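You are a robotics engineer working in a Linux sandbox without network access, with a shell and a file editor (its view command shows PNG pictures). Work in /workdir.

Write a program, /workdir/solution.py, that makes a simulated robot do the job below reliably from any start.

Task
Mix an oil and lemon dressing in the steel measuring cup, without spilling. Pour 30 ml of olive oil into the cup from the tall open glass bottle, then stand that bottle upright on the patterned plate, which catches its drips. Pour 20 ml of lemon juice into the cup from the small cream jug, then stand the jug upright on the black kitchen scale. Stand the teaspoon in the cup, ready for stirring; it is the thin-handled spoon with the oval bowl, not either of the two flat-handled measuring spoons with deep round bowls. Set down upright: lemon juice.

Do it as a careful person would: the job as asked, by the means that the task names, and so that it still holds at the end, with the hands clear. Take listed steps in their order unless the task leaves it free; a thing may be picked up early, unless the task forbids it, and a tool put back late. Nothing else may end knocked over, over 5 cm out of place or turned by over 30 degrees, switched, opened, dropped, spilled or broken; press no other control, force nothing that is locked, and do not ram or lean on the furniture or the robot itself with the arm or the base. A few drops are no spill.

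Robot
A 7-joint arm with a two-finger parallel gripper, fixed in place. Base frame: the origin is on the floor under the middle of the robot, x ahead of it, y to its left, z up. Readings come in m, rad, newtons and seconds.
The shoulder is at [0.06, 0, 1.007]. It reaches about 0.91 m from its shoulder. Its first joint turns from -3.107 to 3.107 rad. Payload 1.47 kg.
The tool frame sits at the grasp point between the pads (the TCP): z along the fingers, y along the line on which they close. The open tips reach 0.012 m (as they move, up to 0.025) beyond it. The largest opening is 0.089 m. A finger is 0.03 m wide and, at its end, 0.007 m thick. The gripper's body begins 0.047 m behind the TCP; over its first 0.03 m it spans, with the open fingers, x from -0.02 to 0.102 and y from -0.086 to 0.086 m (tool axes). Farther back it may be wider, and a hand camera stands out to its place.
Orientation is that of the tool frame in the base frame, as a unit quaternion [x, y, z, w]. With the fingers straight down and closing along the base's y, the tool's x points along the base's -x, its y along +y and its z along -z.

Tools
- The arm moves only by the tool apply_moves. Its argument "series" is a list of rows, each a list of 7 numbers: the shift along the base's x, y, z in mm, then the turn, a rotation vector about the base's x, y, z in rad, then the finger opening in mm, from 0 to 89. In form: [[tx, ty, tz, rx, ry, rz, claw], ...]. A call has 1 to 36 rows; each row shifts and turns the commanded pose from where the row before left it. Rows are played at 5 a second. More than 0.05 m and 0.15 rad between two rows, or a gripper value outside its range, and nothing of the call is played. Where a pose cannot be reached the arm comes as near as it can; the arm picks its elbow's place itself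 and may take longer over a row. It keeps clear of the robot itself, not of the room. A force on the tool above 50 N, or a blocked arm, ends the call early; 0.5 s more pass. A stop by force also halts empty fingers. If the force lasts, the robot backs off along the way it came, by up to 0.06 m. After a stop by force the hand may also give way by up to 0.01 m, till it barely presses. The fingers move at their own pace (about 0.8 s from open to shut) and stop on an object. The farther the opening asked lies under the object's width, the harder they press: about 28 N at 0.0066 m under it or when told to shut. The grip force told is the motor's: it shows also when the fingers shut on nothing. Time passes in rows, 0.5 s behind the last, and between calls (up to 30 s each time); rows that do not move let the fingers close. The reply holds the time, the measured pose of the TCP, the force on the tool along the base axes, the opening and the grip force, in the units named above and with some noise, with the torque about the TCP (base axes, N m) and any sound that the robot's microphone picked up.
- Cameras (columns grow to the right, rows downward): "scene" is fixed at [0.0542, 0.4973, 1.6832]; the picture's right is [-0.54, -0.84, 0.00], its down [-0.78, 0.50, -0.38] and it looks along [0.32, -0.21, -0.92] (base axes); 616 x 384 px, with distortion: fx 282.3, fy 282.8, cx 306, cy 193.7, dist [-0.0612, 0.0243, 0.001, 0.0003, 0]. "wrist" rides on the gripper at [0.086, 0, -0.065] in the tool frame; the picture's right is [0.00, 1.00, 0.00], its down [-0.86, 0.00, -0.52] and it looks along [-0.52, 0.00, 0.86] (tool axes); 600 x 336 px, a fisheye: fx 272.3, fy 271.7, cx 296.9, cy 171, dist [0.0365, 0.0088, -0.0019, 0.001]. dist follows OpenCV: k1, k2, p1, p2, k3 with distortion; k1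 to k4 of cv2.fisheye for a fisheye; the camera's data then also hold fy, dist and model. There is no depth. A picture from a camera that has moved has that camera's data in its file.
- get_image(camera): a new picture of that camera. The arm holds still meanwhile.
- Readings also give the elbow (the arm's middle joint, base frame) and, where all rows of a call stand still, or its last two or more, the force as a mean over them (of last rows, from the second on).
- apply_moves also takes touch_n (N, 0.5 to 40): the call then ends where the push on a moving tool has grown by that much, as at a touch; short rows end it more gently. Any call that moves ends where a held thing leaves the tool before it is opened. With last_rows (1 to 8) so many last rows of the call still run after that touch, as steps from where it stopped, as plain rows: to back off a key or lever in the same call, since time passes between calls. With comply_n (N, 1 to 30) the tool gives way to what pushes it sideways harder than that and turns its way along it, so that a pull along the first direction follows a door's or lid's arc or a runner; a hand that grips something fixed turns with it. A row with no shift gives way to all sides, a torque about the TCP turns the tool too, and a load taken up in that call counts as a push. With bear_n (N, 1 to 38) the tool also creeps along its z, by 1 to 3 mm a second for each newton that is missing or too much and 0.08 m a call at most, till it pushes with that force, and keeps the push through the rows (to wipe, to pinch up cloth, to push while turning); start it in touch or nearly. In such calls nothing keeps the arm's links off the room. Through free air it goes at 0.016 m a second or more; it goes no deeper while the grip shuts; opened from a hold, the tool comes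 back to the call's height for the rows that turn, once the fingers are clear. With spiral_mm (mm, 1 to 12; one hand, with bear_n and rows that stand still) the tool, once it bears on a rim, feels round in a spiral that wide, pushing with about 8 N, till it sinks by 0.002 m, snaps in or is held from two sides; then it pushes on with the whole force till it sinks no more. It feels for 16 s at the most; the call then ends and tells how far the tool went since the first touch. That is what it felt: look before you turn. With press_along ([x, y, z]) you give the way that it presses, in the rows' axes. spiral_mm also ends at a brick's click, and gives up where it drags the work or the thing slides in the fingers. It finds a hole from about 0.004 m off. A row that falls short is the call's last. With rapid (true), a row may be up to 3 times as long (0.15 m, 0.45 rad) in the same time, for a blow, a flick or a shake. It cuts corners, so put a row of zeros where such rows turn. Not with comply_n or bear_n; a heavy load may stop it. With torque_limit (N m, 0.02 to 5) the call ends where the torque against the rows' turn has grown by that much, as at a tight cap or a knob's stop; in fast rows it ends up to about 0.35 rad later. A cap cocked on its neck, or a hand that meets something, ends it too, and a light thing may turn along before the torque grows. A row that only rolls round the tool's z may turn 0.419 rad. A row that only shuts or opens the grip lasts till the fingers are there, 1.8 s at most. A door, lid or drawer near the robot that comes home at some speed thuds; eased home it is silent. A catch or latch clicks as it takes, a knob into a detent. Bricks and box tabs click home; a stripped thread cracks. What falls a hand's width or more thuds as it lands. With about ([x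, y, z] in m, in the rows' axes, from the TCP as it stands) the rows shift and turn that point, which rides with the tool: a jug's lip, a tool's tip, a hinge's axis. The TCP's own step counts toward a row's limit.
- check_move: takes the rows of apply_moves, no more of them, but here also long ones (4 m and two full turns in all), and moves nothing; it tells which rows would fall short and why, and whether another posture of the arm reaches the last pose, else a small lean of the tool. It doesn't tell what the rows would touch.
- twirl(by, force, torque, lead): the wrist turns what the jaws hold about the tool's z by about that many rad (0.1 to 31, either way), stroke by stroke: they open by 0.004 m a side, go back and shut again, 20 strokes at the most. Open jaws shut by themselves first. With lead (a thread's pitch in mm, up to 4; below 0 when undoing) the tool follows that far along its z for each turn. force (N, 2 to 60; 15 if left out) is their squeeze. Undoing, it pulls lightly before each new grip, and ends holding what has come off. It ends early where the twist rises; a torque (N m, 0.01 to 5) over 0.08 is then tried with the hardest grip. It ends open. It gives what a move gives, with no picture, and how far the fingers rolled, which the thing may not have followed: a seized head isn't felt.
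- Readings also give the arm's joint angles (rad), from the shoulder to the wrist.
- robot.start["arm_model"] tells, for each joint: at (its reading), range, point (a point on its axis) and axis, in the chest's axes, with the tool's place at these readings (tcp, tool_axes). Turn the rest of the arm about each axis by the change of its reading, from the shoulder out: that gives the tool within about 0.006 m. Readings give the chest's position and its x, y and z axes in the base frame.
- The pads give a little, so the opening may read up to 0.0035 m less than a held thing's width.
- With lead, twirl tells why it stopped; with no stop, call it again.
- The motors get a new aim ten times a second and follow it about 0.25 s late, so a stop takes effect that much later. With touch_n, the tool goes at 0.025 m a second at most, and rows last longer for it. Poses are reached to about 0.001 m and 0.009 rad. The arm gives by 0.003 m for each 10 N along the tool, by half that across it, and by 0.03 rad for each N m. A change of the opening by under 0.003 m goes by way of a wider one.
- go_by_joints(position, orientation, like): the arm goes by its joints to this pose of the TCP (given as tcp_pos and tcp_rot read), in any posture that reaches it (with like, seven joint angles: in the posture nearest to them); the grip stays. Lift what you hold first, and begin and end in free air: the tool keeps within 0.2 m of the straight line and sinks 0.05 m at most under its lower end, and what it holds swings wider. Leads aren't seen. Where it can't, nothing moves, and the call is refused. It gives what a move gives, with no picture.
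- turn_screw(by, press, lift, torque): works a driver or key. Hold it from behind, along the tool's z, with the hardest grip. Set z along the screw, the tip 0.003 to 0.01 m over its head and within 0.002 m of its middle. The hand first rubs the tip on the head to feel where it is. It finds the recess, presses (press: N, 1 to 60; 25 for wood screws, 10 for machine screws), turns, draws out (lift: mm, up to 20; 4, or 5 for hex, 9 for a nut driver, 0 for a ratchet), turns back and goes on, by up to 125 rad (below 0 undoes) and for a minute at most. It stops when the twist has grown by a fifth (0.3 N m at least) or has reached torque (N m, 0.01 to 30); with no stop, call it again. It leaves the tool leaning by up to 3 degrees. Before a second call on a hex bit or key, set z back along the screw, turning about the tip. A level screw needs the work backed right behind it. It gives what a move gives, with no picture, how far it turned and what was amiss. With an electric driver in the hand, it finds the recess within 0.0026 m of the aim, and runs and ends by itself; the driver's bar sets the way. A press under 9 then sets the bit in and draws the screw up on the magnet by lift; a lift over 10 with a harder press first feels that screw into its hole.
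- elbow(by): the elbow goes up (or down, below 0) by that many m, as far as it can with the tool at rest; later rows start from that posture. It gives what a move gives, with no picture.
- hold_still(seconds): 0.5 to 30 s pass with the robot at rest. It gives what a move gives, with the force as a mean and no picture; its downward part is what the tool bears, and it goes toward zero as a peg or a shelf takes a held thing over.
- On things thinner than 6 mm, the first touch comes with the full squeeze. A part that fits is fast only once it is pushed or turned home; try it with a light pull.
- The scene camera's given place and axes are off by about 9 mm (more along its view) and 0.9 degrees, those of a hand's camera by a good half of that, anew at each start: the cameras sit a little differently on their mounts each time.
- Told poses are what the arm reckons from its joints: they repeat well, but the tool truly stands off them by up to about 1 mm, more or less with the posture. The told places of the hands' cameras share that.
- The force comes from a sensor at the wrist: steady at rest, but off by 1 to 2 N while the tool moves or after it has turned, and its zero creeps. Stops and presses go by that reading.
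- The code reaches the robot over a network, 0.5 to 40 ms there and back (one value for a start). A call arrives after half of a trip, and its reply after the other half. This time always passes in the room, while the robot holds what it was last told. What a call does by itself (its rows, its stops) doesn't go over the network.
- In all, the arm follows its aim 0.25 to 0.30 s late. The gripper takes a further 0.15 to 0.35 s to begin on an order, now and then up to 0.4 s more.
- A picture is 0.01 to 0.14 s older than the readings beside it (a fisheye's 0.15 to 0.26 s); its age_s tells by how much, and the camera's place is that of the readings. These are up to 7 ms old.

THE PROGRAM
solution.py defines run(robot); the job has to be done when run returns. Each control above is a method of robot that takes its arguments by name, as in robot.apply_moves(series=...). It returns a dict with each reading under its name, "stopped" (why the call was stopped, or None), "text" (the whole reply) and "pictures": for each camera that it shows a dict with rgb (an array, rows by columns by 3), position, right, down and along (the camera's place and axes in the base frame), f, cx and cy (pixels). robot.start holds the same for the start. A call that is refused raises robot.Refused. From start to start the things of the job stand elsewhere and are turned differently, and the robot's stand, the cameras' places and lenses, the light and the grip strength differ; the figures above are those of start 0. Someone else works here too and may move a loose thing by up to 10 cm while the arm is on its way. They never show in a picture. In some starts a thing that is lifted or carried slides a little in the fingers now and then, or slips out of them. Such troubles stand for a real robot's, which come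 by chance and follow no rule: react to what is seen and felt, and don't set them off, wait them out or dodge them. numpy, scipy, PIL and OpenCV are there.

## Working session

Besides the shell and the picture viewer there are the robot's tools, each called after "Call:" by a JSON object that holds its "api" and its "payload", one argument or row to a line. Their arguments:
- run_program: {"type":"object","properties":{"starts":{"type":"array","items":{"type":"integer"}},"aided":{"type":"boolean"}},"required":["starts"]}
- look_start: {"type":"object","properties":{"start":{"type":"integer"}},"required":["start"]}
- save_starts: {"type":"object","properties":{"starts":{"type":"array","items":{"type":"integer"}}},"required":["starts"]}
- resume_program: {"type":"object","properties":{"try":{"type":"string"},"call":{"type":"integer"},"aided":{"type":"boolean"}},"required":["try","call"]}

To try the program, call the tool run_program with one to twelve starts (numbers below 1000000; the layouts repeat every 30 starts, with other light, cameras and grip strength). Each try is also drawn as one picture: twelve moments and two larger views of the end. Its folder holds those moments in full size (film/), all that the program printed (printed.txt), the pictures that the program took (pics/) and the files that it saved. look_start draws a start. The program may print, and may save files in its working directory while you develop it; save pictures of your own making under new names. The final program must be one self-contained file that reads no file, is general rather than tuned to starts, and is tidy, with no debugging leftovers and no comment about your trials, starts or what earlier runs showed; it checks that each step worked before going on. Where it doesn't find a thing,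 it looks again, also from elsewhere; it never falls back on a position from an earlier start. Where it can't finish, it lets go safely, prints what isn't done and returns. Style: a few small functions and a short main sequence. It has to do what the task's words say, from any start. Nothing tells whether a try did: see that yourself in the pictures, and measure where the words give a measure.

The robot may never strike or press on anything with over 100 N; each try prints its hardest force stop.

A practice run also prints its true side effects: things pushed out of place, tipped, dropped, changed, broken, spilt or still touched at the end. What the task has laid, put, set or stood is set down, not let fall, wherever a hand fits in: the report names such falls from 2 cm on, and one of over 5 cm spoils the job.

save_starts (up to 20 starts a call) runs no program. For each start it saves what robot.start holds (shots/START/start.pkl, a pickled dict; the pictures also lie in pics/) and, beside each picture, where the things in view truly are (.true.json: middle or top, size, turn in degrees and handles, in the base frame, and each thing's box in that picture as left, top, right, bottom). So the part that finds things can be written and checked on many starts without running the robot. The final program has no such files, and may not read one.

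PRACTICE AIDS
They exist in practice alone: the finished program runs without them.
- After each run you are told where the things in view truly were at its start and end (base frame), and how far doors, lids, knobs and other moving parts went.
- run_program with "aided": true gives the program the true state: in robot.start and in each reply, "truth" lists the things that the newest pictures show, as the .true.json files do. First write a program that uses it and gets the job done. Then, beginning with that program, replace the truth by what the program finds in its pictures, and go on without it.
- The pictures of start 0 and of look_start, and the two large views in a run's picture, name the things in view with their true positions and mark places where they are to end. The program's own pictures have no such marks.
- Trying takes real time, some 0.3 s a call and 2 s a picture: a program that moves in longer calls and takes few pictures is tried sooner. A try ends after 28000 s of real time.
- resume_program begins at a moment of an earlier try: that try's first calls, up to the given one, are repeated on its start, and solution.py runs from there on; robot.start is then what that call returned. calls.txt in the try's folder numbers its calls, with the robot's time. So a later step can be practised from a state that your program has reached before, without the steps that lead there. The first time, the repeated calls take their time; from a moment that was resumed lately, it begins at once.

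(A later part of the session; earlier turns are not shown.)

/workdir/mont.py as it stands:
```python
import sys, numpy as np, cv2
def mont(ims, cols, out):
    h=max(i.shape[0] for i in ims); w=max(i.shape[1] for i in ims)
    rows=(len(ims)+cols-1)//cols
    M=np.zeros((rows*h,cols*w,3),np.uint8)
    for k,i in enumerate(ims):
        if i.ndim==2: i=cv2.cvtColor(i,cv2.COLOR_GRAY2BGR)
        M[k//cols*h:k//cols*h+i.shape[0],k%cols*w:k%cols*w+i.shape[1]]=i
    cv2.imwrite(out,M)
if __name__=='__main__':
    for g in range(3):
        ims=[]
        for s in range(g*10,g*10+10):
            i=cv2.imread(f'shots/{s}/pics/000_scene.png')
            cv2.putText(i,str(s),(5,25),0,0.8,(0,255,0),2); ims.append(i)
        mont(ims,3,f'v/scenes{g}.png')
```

View /workdir/v/scenes0.png

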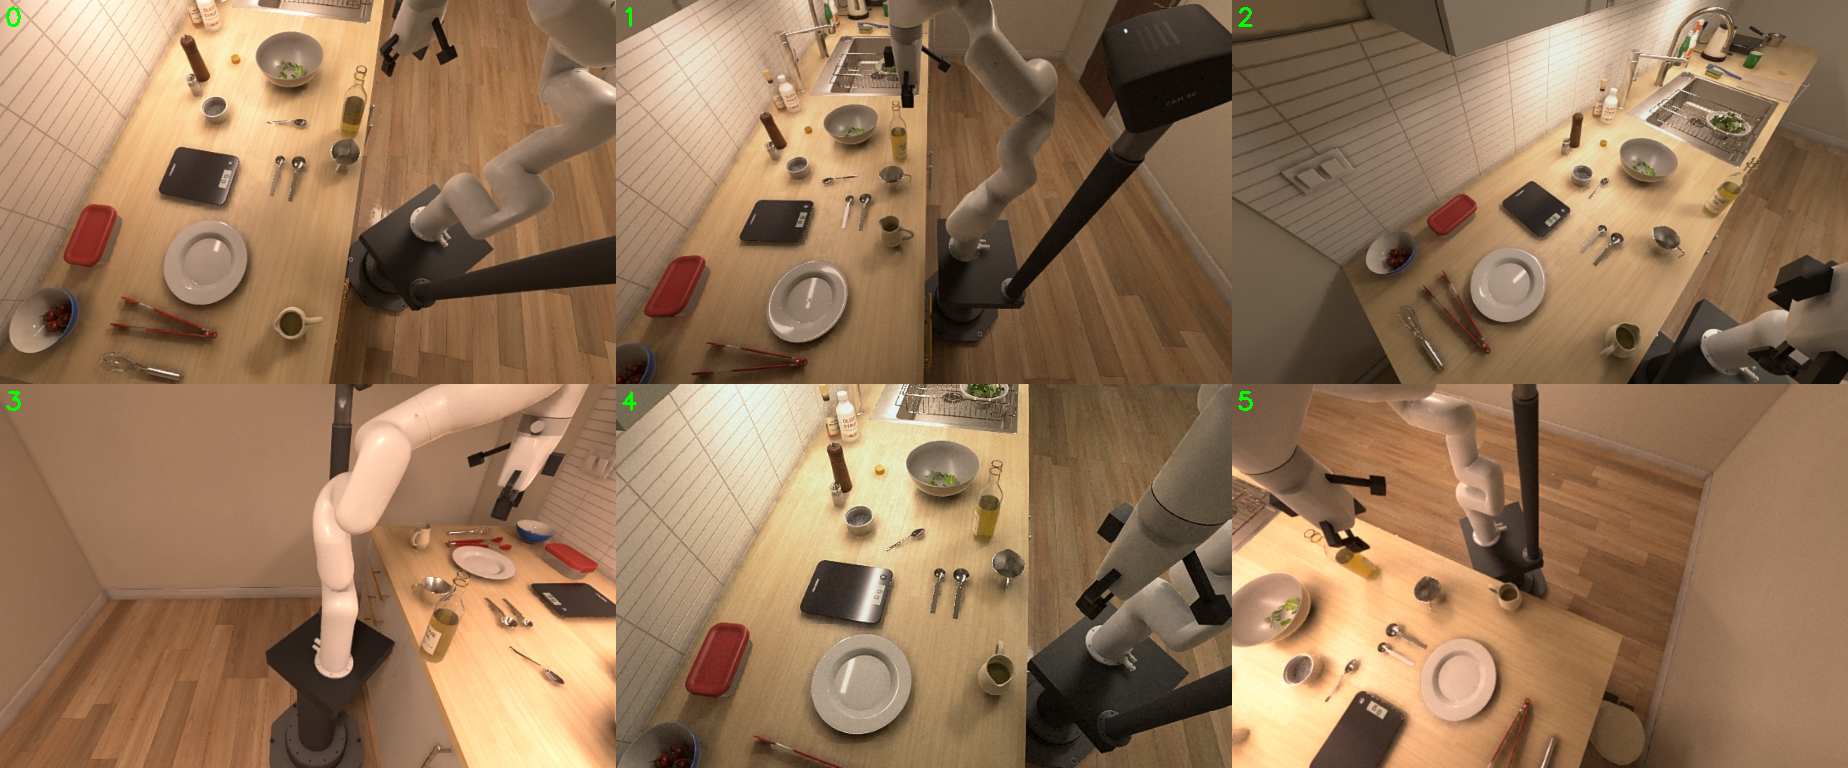

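View /workdir/v/scenes1.png

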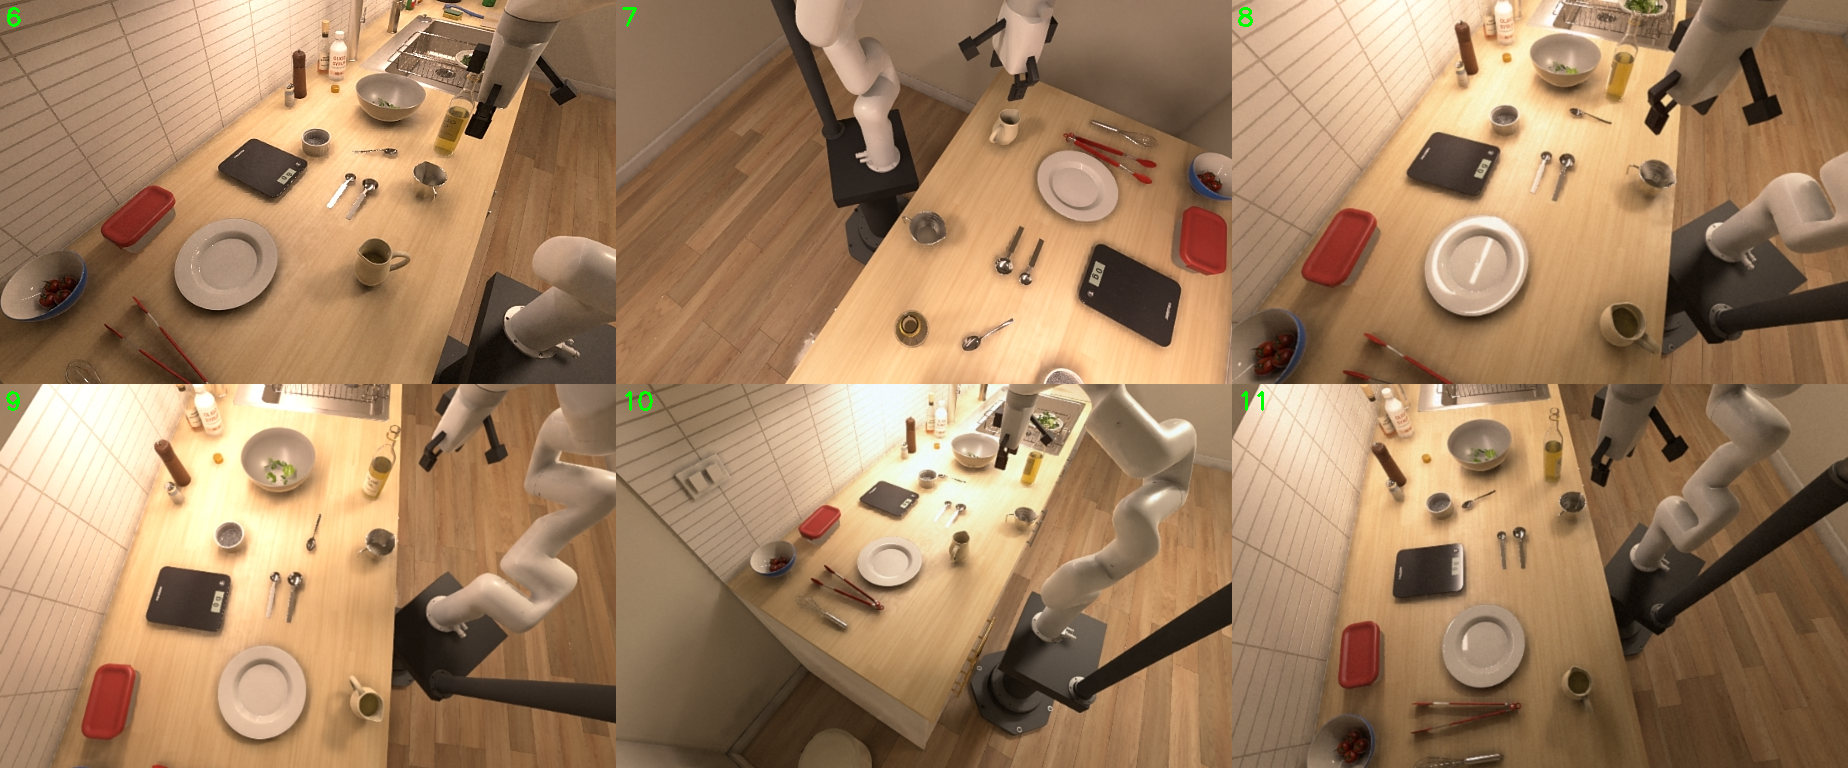

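View /workdir/v/scenes2.png

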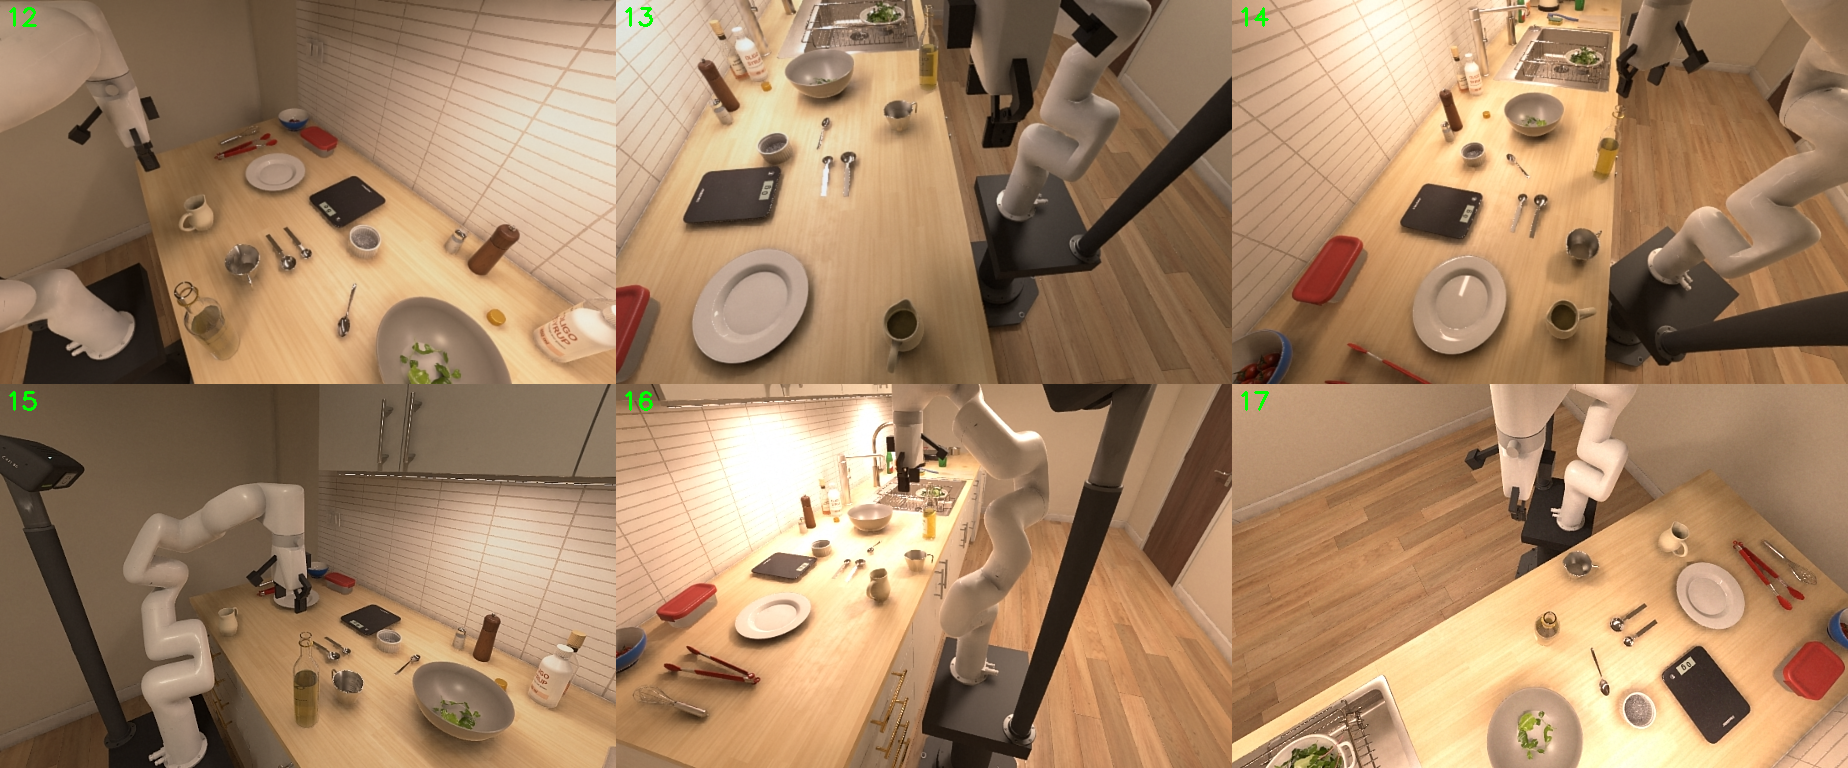

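View /workdir/v/scenes3.png

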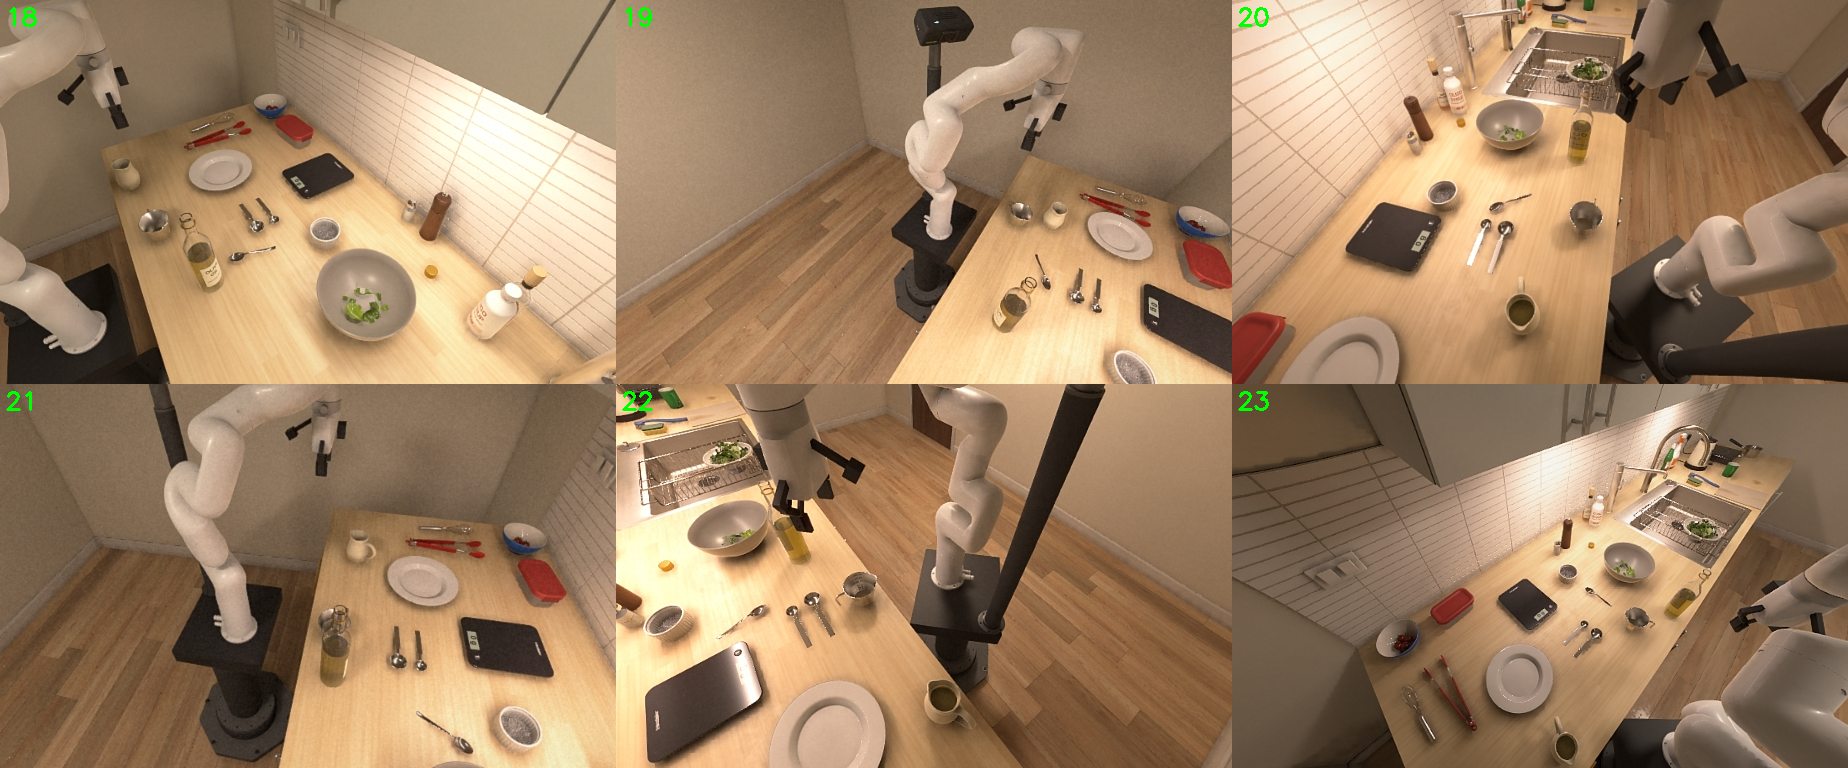

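View /workdir/v/scenes4.png

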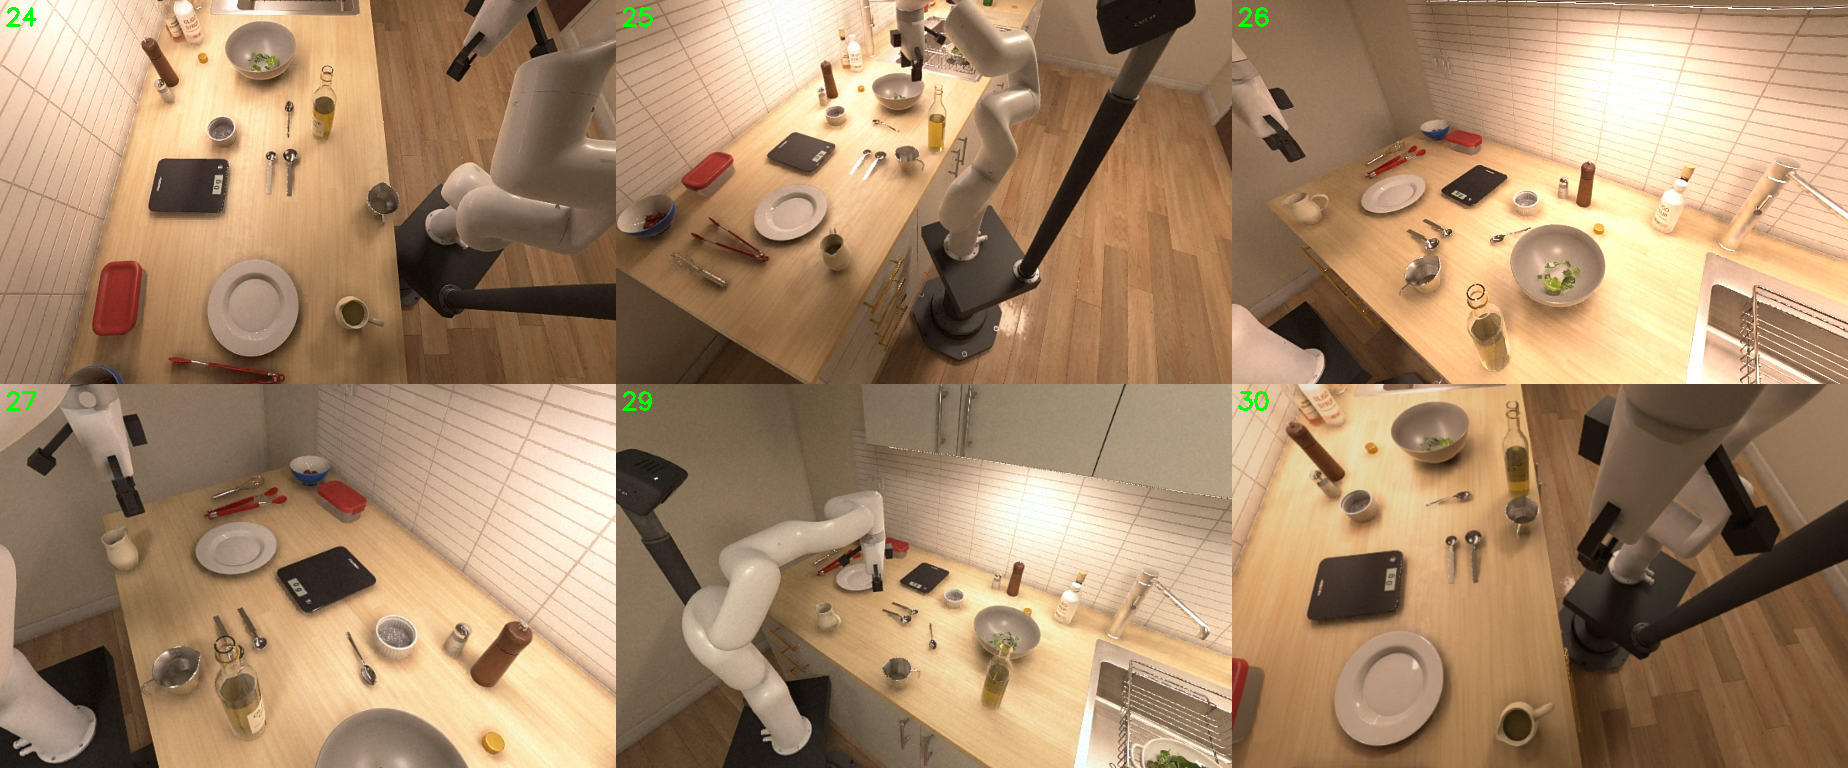

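```bash
cd /workdir; cat shots/22/pics/000_scene.true.json; echo; cat > t2.py <<'E'
import json,pickle,os,glob,collections
import numpy as np
names=collections.Counter()
for s in range(40):
    if not os.path.exists(f'shots/{s}'): continue
    d=pickle.load(open(f'shots/{s}/start.pkl','rb'))
    T={}
    for c in ('scene','wrist'):
        for x in json.load(open(f'shots/{s}/pics/000_{c}.true.json'))['things']:
            T[x['name']]=x; names[x['name']]+=1
    g=lambda n: (tuple(T[n].get('centre',T[n].get('top'))[:2]),T[n].get('yaw')) if n in T else None
    print(s,'B',g('olive oil bottle'),'C',g('steel measuring cup'),'J',g('lemon juice jug'),'P',g('salad plate')[0],'S',g('kitchen scale pan'),'T',g('teaspoon'), d['tcp_rot'], d['joint angles'])
print(names)
E
python3 t2.py
```

```text
{"time_s": 0.0, "things": [{"name": "olive oil bottle", "centre": [0.53, 0.127, 1.034], "size": [0.064, 0.064, 0.268], "yaw": 104.0, "tilt": 0, "foot_top_z": [0.9, 1.168], "box": [141, 96, 196, 181]}, {"name": "steel measuring cup", "centre": [0.297, 0.254, 0.932], "size": [0.117, 0.084, 0.065], "yaw": -138.0, "tilt": 0, "foot_top_z": [0.9, 0.965], "box": [219, 188, 261, 222]}, {"name": "salad plate", "centre": [0.252, 0.592, 0.911], "size": [0.23, 0.226, 0.021], "yaw": 140.0, "tilt": 0, "foot_top_z": [0.9, 0.921], "box": [151, 295, 270, 392]}, {"name": "lemon juice jug", "centre": [0.02, 0.504, 0.95], "size": [0.115, 0.075, 0.1], "yaw": 149.0, "tilt": 0, "foot_top_z": [0.9, 1.0], "handles": [[-0.025, 0.531, 0.964]], "box": [309, 295, 360, 346]}, {"name": "kitchen scale pan", "top": [0.571, 0.571, 0.918], "size": [0.146, 0.14], "yaw": -45.0}, {"name": "teaspoon", "centre": [0.585, 0.373, 0.907], "size": [0.14, 0.029, 0.014], "yaw": -127.0, "tilt": 0, "foot_top_z": [0.9, 0.914], "handles":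 [[0.596, 0.388, 0.907]], "box": [100, 220, 151, 256]}, {"name": "big measuring spoon", "centre": [0.383, 0.316, 0.909], "size": [0.15, 0.043, 0.018], "yaw": -45.0, "tilt": 0, "foot_top_z": [0.9, 0.918], "box": [188, 208, 219, 253]}, {"name": "small measuring spoon", "centre": [0.425, 0.358, 0.906], "size": [0.138, 0.03, 0.013], "yaw": -45.0, "tilt": 0, "foot_top_z": [0.9, 0.913], "box": [170, 221, 197, 264]}, {"name": "kitchen scale tare button", "centre": [0.536, 0.458, 0.919], "handles": [[0.536, 0.458, 0.921]], "moves": "slides", "axis": [0.0, 0.0, -1.0], "now": -0.0, "shut_open": [0.0, 0.002], "box": [118, 265, 126, 272]}]}
0 B ((0.443, 0.084), 69.0) C ((0.352, 0.181), -59.0) J ((0.047, 0.535), -116.0) P (0.317, 0.667) S ((0.582, 0.582), -45.0) T ((0.59, 0.236), -127.0) [0.001, 1.0, 0.0, 0.001] [1.393, -0.698, -0.693, 1.679, -0.468, 1.991, -2.515]
1 B ((0.326, -0.327), -133.0) C ((0.327, -0.178), 1.0) J ((0.306, 0.062), 167.0) P (0.549, 0.263) S ((0.751, 0.0), -90.0) T ((0.557, -0.203), 17.0) [0.0, 1.0, 0.001, -0.001] [-0.616, -0.374, -0.049, 1.405, -0.021, 2.112, 2.468]
2 B ((0.319, -0.366), 166.0) C ((0.376, -0.084), -4.0) J ((0.339, 0.281), 76.0) P (0.665, 0.361) S ((0.826, 0.1), -90.0) T ((0.698, -0.15), -87.0) [-0.001, 1.0, 0.0, 0.0] [0.892, -0.325, 0.009, 1.328, 0.003, 2.138, -2.241]
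3 B ((0.304, 0.106), -38.0) C ((0.194, 0.309), 33.0) J ((0.015, 0.591), -92.0) P (0.265, 0.654) S ((0.582, 0.66), -45.0) T ((0.525, 0.26), -19.0) [0.0, 1.0, 0.0, -0.001] [0.744, -0.161, 0.003, 1.237, 0.002, 2.065, -2.393]
4 B ((0.506, 0.137), 134.0) C ((0.348, 0.193), -44.0) J ((0.168, 0.389), -46.0) P (0.327, 0.65) S ((0.575, 0.576), -45.0) T ((0.626, 0.338), -92.0) [-0.001, 1.0, 0.0, 0.0] [1.386, -0.319, 0.012, 1.424, 0.003, 2.037, -1.744]
5 B ((0.496, 0.112), -66.0) C ((0.296, 0.294), -93.0) J ((0.065, 0.379), -45.0) P (0.277, 0.566) S ((0.597, 0.644), -45.0) T ((0.628, 0.448), -139.0) [0.0, 1.0, 0.0, 0.0] [0.806, -0.159, 0.007, 1.243, 0.0, 2.058, -2.328]
6 B ((0.438, -0.352), 37.0) C ((0.427, -0.138), -58.0) J ((0.438, 0.151), -147.0) P (0.733, 0.312) S ((0.878, 0.024), -90.0) T ((0.615, -0.222), -150.0) [0.0, 1.0, 0.001, 0.0] [-1.637, -0.721, 0.747, 1.688, 0.511, 1.977, 2.33]
7 B ((0.037, -0.602), -39.0) C ((0.114, -0.371), -41.0) J ((0.418, -0.137), -150.0) P (0.576, -0.343) S ((0.582, -0.66), -135.0) T ((0.204, -0.647), -169.0) [-0.001, 1.0, -0.001, 0.001] [-0.597, -0.283, -0.054, 1.518, -0.017, 1.904, 2.484]
8 B ((0.612, 0.077), 114.0) C ((0.286, 0.211), -145.0) J ((0.017, 0.473), -158.0) P (0.286, 0.681) S ((0.591, 0.651), -45.0) T ((0.562, 0.202), 41.0) [-0.001, 1.0, 0.0, 0.001] [0.998, -0.276, 0.009, 1.576, 0.002, 1.84, -2.136]
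9 B ((0.525, -0.014), -168.0) C ((0.361, 0.13), -101.0) J ((0.07, 0.425), -6.0) P (0.234, 0.62) S ((0.578, 0.663), -45.0) T ((0.519, 0.228), 127.0) [0.001, 1.0, -0.001, 0.0] [1.803, -1.025, -0.7, 1.641, -0.773, 2.236, -2.29]
10 B ((0.382, -0.589), 59.0) C ((0.323, -0.278), -155.0) J ((0.455, 0.013), 93.0) P (0.653, 0.147) S ((0.878, -0.148), -90.0) T ((0.696, -0.425), 11.0) [0.0, 1.0, 0.0, 0.001] [-0.719, -0.199, 0.274, 1.415, 0.058, 1.915, 2.71]
11 B ((0.504, 0.025), -71.0) C ((0.353, 0.134), -94.0) J ((0.003, 0.574), 149.0) P (0.28, 0.635) S ((0.586, 0.586), -45.0) T ((0.649, 0.268), 74.0) [-0.001, 1.0, 0.0, -0.002] [1.025, -0.316, -0.002, 1.332, 0.003, 2.128, -2.119]
12 B ((0.345, -0.265), -162.0) C ((0.458, -0.142), 82.0) J ((0.399, 0.094), -148.0) P (0.728, 0.196) S ((0.878, -0.074), -90.0) T ((0.626, -0.357), -145.0) [0.0, 1.0, 0.0, -0.001] [1.377, -0.632, -0.616, 1.763, -0.368, 1.895, -2.407]
13 B ((0.303, -0.439), 31.0) C ((0.401, -0.241), 34.0) J ((0.434, 0.395), 72.0) P (0.736, 0.296) S ((0.878, 0.009), -90.0) T ((0.656, -0.214), -97.0) [0.0, 1.0, 0.0, 0.0] [0.742, -0.187, 0.002, 1.22, 0.0, 2.108, -2.396]
14 B ((0.412, 0.036), 121.0) C ((0.22, 0.263), 93.0) J ((0.096, 0.408), -112.0) P (0.274, 0.61) S ((0.572, 0.572), -45.0) T ((0.6, 0.265), 5.0) [0.0, 1.0, 0.0, 0.0] [1.295, -0.482, -0.606, 1.449, -0.307, 2.079, -2.55]
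15 B ((0.35, -0.22), -174.0) C ((0.488, -0.215), -91.0) J ((0.338, 0.3), 39.0) P (0.705, 0.372) S ((0.878, 0.021), -90.0) T ((0.748, -0.25), 2.0) [0.0, 1.0, 0.0, 0.0] [-1.785, -0.73, 0.756, 1.669, 0.525, 1.993, 2.201]
16 B ((0.353, -0.616), 123.0) C ((0.32, -0.329), 26.0) J ((0.403, -0.083), 81.0) P (0.69, 0.094) S ((0.878, -0.185), -90.0) T ((0.57, -0.45), 88.0) [0.002, 1.0, -0.001, 0.001] [-0.681, -0.372, 0.099, 1.368, 0.044, 2.142, 2.581]
17 B ((0.053, -0.54), -88.0) C ((0.124, -0.305), -174.0) J ((0.421, -0.149), -61.0) P (0.56, -0.294) S ((0.559, -0.612), -135.0) T ((0.233, -0.608), -63.0) [-0.001, 1.0, 0.0, 0.0] [-1.908, -0.288, -0.003, 1.496, -0.002, 1.934, 1.227]
18 B ((0.435, -0.147), 26.0) C ((0.36, 0.11), -85.0) J ((0.325, 0.392), 108.0) P (0.632, 0.261) S ((0.937, 0.05), -90.0) T ((0.572, -0.125), 167.0) [0.0, 1.0, 0.0, 0.0] [0.709, -0.07, -0.049, 1.347, -0.003, 1.862, -2.482]
19 B ((0.458, -0.298), -63.0) C ((0.352, 0.122), -34.0) J ((0.484, 0.194), 96.0) P (0.728, 0.258) S ((0.945, 0.0), -90.0) T ((0.513, -0.063), -59.0) [0.0, 1.0, 0.0, 0.0] [1.218, -0.494, -0.466, 1.398, -0.264, 2.176, -2.491]
20 B ((0.527, 0.073), 67.0) C ((0.304, 0.198), 119.0) J ((0.183, 0.461), -26.0) P (0.245, 0.845) S ((0.543, 0.698), -45.0) T ((0.473, 0.352), 87.0) [0.0, 1.0, -0.001, 0.0] [0.939, -0.391, -0.173, 1.415, -0.077, 2.112, -2.403]
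21 B ((0.402, -0.214), 112.0) C ((0.397, -0.071), -119.0) J ((0.447, 0.249), -37.0) P (0.654, 0.17) S ((0.882, -0.05), -90.0) T ((0.671, -0.313), -34.0) [0.0, 1.0, -0.001, 0.0] [0.763, -0.253, 0.024, 1.47, 0.005, 1.927, -2.354]
22 B ((0.53, 0.127), 104.0) C ((0.297, 0.254), -138.0) J ((0.02, 0.504), 149.0) P (0.252, 0.592) S ((0.571, 0.571), -45.0) T ((0.585, 0.373), -127.0) [0.001, 1.0, 0.0, 0.0] [0.806, -0.222, 0.009, 1.515, 0.002, 1.848, -2.327]
23 B ((0.535, -0.054), 87.0) C ((0.472, 0.113), 72.0) J ((0.081, 0.434), 19.0) P (0.26, 0.571) S ((0.577, 0.577), -45.0) T ((0.609, 0.25), 49.0) [0.0, 1.0, 0.0, 0.0] [-1.389, -0.819, 0.524, 1.827, 0.419, 2.025, 2.32]
24 B ((0.548, 0.117), 176.0) C ((0.25, 0.185), -48.0) J ((0.11, 0.434), -154.0) P (0.306, 0.605) S ((0.702, 0.54), -45.0) T ((0.658, 0.158), -45.0) [0.001, 1.0, 0.001, 0.0] [-1.604, -0.794, 0.553, 1.607, 0.48, 2.192, 2.241]
25 B ((0.017, -0.356), -98.0) C ((0.145, -0.284), -55.0) J ((0.467, -0.012), -97.0) P (0.577, -0.221) S ((0.527, -0.527), -135.0) T ((0.159, -0.562), -51.0) [-0.001, 1.0, 0.0, 0.0] [-1.031, -0.239, -0.304, 1.468, -0.075, 1.902, 1.791]
26 B ((0.355, -0.453), 67.0) C ((0.375, -0.191), -2.0) J ((0.341, 0.35), -20.0) P (0.565, 0.22) S ((0.793, 0.0), -90.0) T ((0.648, -0.274), 149.0) [0.0, 1.0, 0.0, 0.001] [1.389, -0.531, -0.574, 1.587, -0.307, 1.991, -2.391]
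27 B ((0.431, -0.246), 49.0) C ((0.333, -0.105), 6.0) J ((0.311, 0.341), 67.0) P (0.594, 0.224) S ((0.773, 0.0), -90.0) T ((0.693, -0.234), -103.0) [0.001, 1.0, 0.001, -0.001] [1.724, -0.7, -0.763, 1.56, -0.527, 2.063, -2.316]
29 B ((0.704, -0.085), 163.0) C ((0.447, 0.036), 167.0) J ((0.2, 0.32), -39.0) P (0.314, 0.637) S ((0.647, 0.595), -45.0) T ((0.582, 0.205), -98.0) [-0.001, 1.0, 0.001, 0.002] [0.653, -0.162, -0.035, 1.614, -0.005, 1.684, -2.524]
30 B ((0.443, 0.084), 69.0) C ((0.352, 0.181), -59.0) J ((0.047, 0.535), -116.0) P (0.317, 0.667) S ((0.582, 0.582), -45.0) T ((0.59, 0.236), -127.0) [-0.001, 1.0, 0.0, 0.0] [1.45, -0.321, 0.007, 1.442, 0.003, 2.021, -1.682]
31 B ((0.326, -0.327), -133.0) C ((0.328, -0.178), 1.0) J ((0.302, 0.068), 161.0) P (0.549, 0.263) S ((0.751, 0.0), -90.0) T ((0.557, -0.203), 17.0) [0.0, 1.0, 0.0, 0.0] [1.613, -0.457, -0.763, 1.395, -0.354, 2.061, -2.41]
32 B ((0.319, -0.366), 166.0) C ((0.376, -0.084), -4.0) J ((0.339, 0.281), 76.0) P (0.665, 0.361) S ((0.826, 0.1), -90.0) T ((0.698, -0.15), -87.0) [0.001, 1.0, 0.0, 0.0] [1.134, -0.613, -0.367, 1.745, -0.225, 1.969, -2.4]
33 B ((0.304, 0.106), -38.0) C ((0.194, 0.309), 33.0) J ((0.015, 0.591), -92.0) P (0.265, 0.654) S ((0.582, 0.66), -45.0) T ((0.525, 0.26), -19.0) [-0.001, 1.0, -0.001, 0.0] [1.539, -0.318, 0.016, 1.464, 0.005, 1.995, -1.587]
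34 B ((0.506, 0.137), 134.0) C ((0.348, 0.193), -44.0) J ((0.168, 0.389), -46.0) P (0.327, 0.65) S ((0.575, 0.576), -45.0) T ((0.626, 0.338), -92.0) [-0.001, 1.0, 0.0, 0.0] [1.656, -0.124, -0.009, 1.365, -0.002, 1.901, -1.496]
35 B ((0.496, 0.112), -66.0) C ((0.296, 0.294), -93.0) J ((0.065, 0.379), -45.0) P (0.277, 0.566) S ((0.597, 0.644), -45.0) T ((0.628, 0.448), -139.0) [0.0, 1.0, 0.0, 0.0] [1.452, -0.215, 0.01, 1.553, 0.002, 1.801, -1.679]
36 B ((0.438, -0.352), 37.0) C ((0.427, -0.138), -58.0) J ((0.438, 0.151), -147.0) P (0.733, 0.312) S ((0.878, 0.024), -90.0) T ((0.615, -0.222), -150.0) [0.0, 1.0, 0.0, 0.0] [0.808, -0.318, -0.079, 1.648, -0.026, 1.81, -2.414]
37 B ((0.037, -0.602), -39.0) C ((0.114, -0.371), -41.0) J ((0.418, -0.137), -150.0) P (0.576, -0.343) S ((0.582, -0.66), -135.0) T ((0.204, -0.647), -169.0) [0.0, 1.0, 0.0, 0.0] [-0.609, -0.075, 0.012, 1.454, 0.0, 1.761, 2.545]
38 B ((0.612, 0.077), 114.0) C ((0.286, 0.211), -145.0) J ((0.017, 0.473), -158.0) P (0.286, 0.681) S ((0.591, 0.651), -45.0) T ((0.562, 0.202), 41.0) [0.0, 1.0, 0.0, 0.0] [0.974, -0.197, 0.061, 1.382, 0.012, 1.957, -2.101]
39 B ((0.525, -0.014), -168.0) C ((0.361, 0.13), -101.0) J ((0.07, 0.425), -6.0) P (0.234, 0.62) S ((0.578, 0.663), -45.0) T ((0.519, 0.228), 127.0) [-0.001, 1.0, 0.001, 0.0] [1.527, -0.155, 0.019, 1.419, 0.002, 1.876, -1.597]
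Counter({'olive oil bottle': 78, 'steel measuring cup': 78, 'salad plate': 78, 'lemon juice jug': 78, 'kitchen scale pan': 78, 'teaspoon': 78, 'big measuring spoon': 42, 'small measuring spoon': 28, 'kitchen scale tare button': 6, 'salt dish': 2, 'tongs': 2, 'top drawer': 2})
```

```bash
cd /workdir; cat > t3.py <<'E'
import json,pickle,os,cv2
import numpy as np
from mont import mont
def proj(p,P):
    d=P-p['position']; x=d@p['right']; y=d@p['down']; z=d@p['along']
    a=x/z;b=y/z;r2=a*a+b*b;k1,k2,p1,p2,k3=p['dist']
    s=1+k1*r2+k2*r2*r2
    u=p['f']*(a*s+2*p1*a*b+p2*(r2+2*a*a))+p['cx']; v=p['fy']*(b*s+p1*(r2+2*b*b)+2*p2*a*b)+p['cy']
    bad=(z<0.05)|(r2>3)
    return np.where(bad,-9,u).astype('f4'),np.where(bad,-9,v).astype('f4')
ims=[]
for s in range(30):
    if s==28: continue
    d=pickle.load(open(f'shots/{s}/start.pkl','rb'))
    T={x['name']:x for x in json.load(open(f'shots/{s}/pics/000_scene.true.json'))['things']}
    a=np.radians(T['kitchen scale pan']['yaw']+90)
    u=np.array([np.cos(a),np.sin(a),0]); v=np.array([-np.sin(a),np.cos(a),0])
    res=0.004
    U,V=np.meshgrid(np.arange(1.15,-0.1,-res),np.arange(0.95,-0.95,-res),indexing='ij')
    P=U[...,None]*u+V[...,None]*v+np.array([0,0,.9])
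    p=d['pictures']['scene']
    im=cv2.remap(p['rgb'][...,::-1],*proj(p,P),cv2.INTER_LINEAR)
    px=lambda q:(int((0.95-np.dot(q[:2],v[:2]))/res),int((1.15-np.dot(q[:2],u[:2]))/res))
    cv2.circle(im,px([0.06,0]),14,(255,0,0),2)
    for n in ('olive oil bottle','steel measuring cup','lemon juice jug','teaspoon'):
        c=np.array(T[n]['centre']); y=np.radians(T[n]['yaw'])
        cv2.circle(im,px(c),3,(0,255,0),-1); cv2.line(im,px(c),px(c+0.07*np.array([np.cos(y),np.sin(y),0])),(0,255,0),1)
    cv2.putText(im,f'{s} a={np.degrees(a):.0f}',(5,25),0,0.7,(0,255,0),2)
    ims.append(im)
mont(ims[:16],4,'v/top0.png'); mont(ims[16:],4,'v/top1.png')
E
python3 t3.py
cat > solution.py <<'E'
import time, numpy as np
def run(robot):
    print(robot.start['truth'])
    print([m for m in dir(robot) if not m.startswith('_')])
    t=time.time()
    r=robot.apply_moves(series=[[0,0,20,0,0,0,89]]*3)
    print(r['text']); print(r.keys(), type(r['pictures']), list(r['pictures'].keys()), time.time()-t)
    for s in (0.5,0.5,0.5,1,1,2,2,4,4,8,8,30,30,30):
        r=robot.hold_still(seconds=s)
        print(s,r['clock'],r['ft_force'],r['wrist_torque'])
    print(r['text']); print(r.keys())
    r=robot.check_move(series=[[400,0,0,0,0,0,89],[400,0,0,0,0,0,89]])
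    print(r)
    r=robot.check_move(series=[[40,0,0,0,0,0,89]])
    print(r)
    for k in range(2):
        r=robot.apply_moves(series=[[0,0,0,0,-0.1,0,89]]*10)
        for s in (2,2,4): 
            r=robot.hold_still(seconds=s); print('tilt',r['clock'],r['ft_force'],r['wrist_torque'])
        r=robot.apply_moves(series=[[0,0,0,0,0.1,0,89]]*10)
        for s in (2,2,4): 
            r=robot.hold_still(seconds=s); print('back',r['clock'],r['ft_force'],r['wrist_torque'])
    r=robot.get_image(camera='wrist')
    print(r['text'],r.keys())
E
```

```text
(no output)
```

Call:
{"api": "run_program", "payload": {
  "starts": [0],
  "aided": true
}}

```text
start 0: the program ran to its end; ended at 178 s after 34 calls; force stops 0; side effects: none; picture: runs/003_start0/film.png
truly, at the start (base frame, m): olive oil bottle middle [0.443, 0.084, 1.034], turned 69.0 degrees; steel measuring cup middle [0.352, 0.181, 0.932], turned -59.0 degrees; salad plate middle [0.317, 0.667, 0.911], turned 120.0 degrees; lemon juice jug middle [0.047, 0.535, 0.95], turned -116.0 degrees; kitchen scale pan top [0.582, 0.582, 0.918], turned -45.0 degrees; teaspoon middle [0.59, 0.236, 0.907], turned -127.0 degrees; big measuring spoon middle [0.394, 0.327, 0.909], turned -45.0 degrees
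truly, at the end (base frame, m): olive oil bottle middle [0.443, 0.084, 1.034], turned 69.0 degrees; steel measuring cup middle [0.352, 0.181, 0.932], turned -59.0 degrees; salad plate middle [0.317, 0.667, 0.911], turned 120.0 degrees; lemon juice jug middle [0.047, 0.535, 0.95], turned -116.0 degrees; kitchen scale pan top [0.582, 0.582, 0.918], turned -45.0 degrees; teaspoon middle [0.59, 0.236, 0.907], turned -127.0 degrees
4], 'size': [0.064, 0.064, 0.268], 'yaw': 69.0, 'tilt': 0, 'foot_top_z': [0.9, 1.168]}, {'name': 'steel measuring cup', 'centre': [0.352, 0.181, 0.932], 'size': [0.117, 0.084, 0.065], 'yaw': -59.0, 'tilt': 0, 'foot_top_z': [0.9, 0.965]}, {'name': 'salad plate', 'centre': [0.317, 0.667, 0.911], 'size': [0.23, 0.226, 0.021], 'yaw': 120.0, 'tilt': 0, 'foot_top_z': [0.9, 0.921]}, {'name': 'lemon juice jug', 'centre': [0.047, 0.535, 0.95], 'size': [0.115, 0.075, 0.1], 'yaw': -116.0, 'tilt': 0, 'foot_top_z': [0.9, 1.0], 'handles': [[0.023, 0.487, 0.964]]}, {'name': 'kitchen scale pan', 'top': [0.582, 0.582, 0.918], 'size': [0.146, 0.14], 'yaw': -45.0}, {'name': 'teaspoon', 'centre': [0.59, 0.236, 0.907], 'size': [0.14, 0.029, 0.014], 'yaw': -127.0, 'tilt': 0, 'foot_top_z': [0.9, 0.914], 'handles': [[0.601, 0.252, 0.907]]}], 'pictures': {}}
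{'stopped': None, 'text': 'every row is in reach', 'every row is in reach': '', 'truth': [{'name': 'olive oil bottle', 'centre': [0.443, 0.084, 1.034], 'size': [0.064, 0.064, 0.268], 'yaw': 69.0, 'tilt': 0, 'foot_top_z': [0.9, 1.168]}, {'name': 'steel measuring cup', 'centre': [0.352, 0.181, 0.932], 'size': [0.117, 0.084, 0.065], 'yaw': -59.0, 'tilt': 0, 'foot_top_z': [0.9, 0.965]}, {'name': 'salad plate', 'centre': [0.317, 0.667, 0.911], 'size': [0.23, 0.226, 0.021], 'yaw': 120.0, 'tilt': 0, 'foot_top_z': [0.9, 0.921]}, {'name': 'lemon juice jug', 'centre': [0.047, 0.535, 0.95], 'size': [0.115, 0.075, 0.1], 'yaw': -116.0, 'tilt': 0, 'foot_top_z': [0.9, 1.0], 'handles': [[0.023, 0.487, 0.964]]}, {'name': 'kitchen scale pan', 'top': [0.582, 0.582, 0.918], 'size': [0.146, 0.14], 'yaw': -45.0}, {'name': 'teaspoon', 'centre': [0.59, 0.236, 0.907], 'size': [0.14, 0.029, 0.014], 'yaw': -127.0, 'tilt': 0, 'foot_top_z': [0.9, 0.914], 'handles': [[0.601, 0.252, 0.907]]}], 'pictures': {}}
tilt 134.8 [0.2, 0.0, -0.1] [-0.02, 0.0, -0.01]
tilt 137.3 [0.3, 0.0, -0.1] [-0.02, 0.01, -0.01]
tilt 141.8 [0.1, -0.1, -0.1] [-0.01, -0.01, 0.01]
back 146.8 [-0.3, 0.0, -0.2] [-0.02, -0.05, -0.02]
back 149.4 [-0.2, 0.0, -0.2] [-0.01, -0.04, -0.01]
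back 153.9 [-0.3, 0.1, -0.1] [-0.03, -0.06, -0.02]
tilt 158.9 [0.0, -0.2, 0.1] [0.0, 0.01, 0.01]
tilt 161.4 [0.1, -0.1, 0.0] [-0.02, 0.01, -0.01]
tilt 165.9 [0.0, -0.1, 0.2] [-0.02, 0.03, -0.01]
back 171.0 [0.0, 0.1, 0.0] [-0.02, -0.02, -0.02]
back 173.5 [-0.2, -0.1, 0.0] [0.02, -0.04, -0.02]
back 178.0 [-0.3, -0.2, 0.1] [0.04, -0.06, -0.01]
taken dict_keys(['stopped', 'text', 'taken', 'truth', 'pictures'])
```

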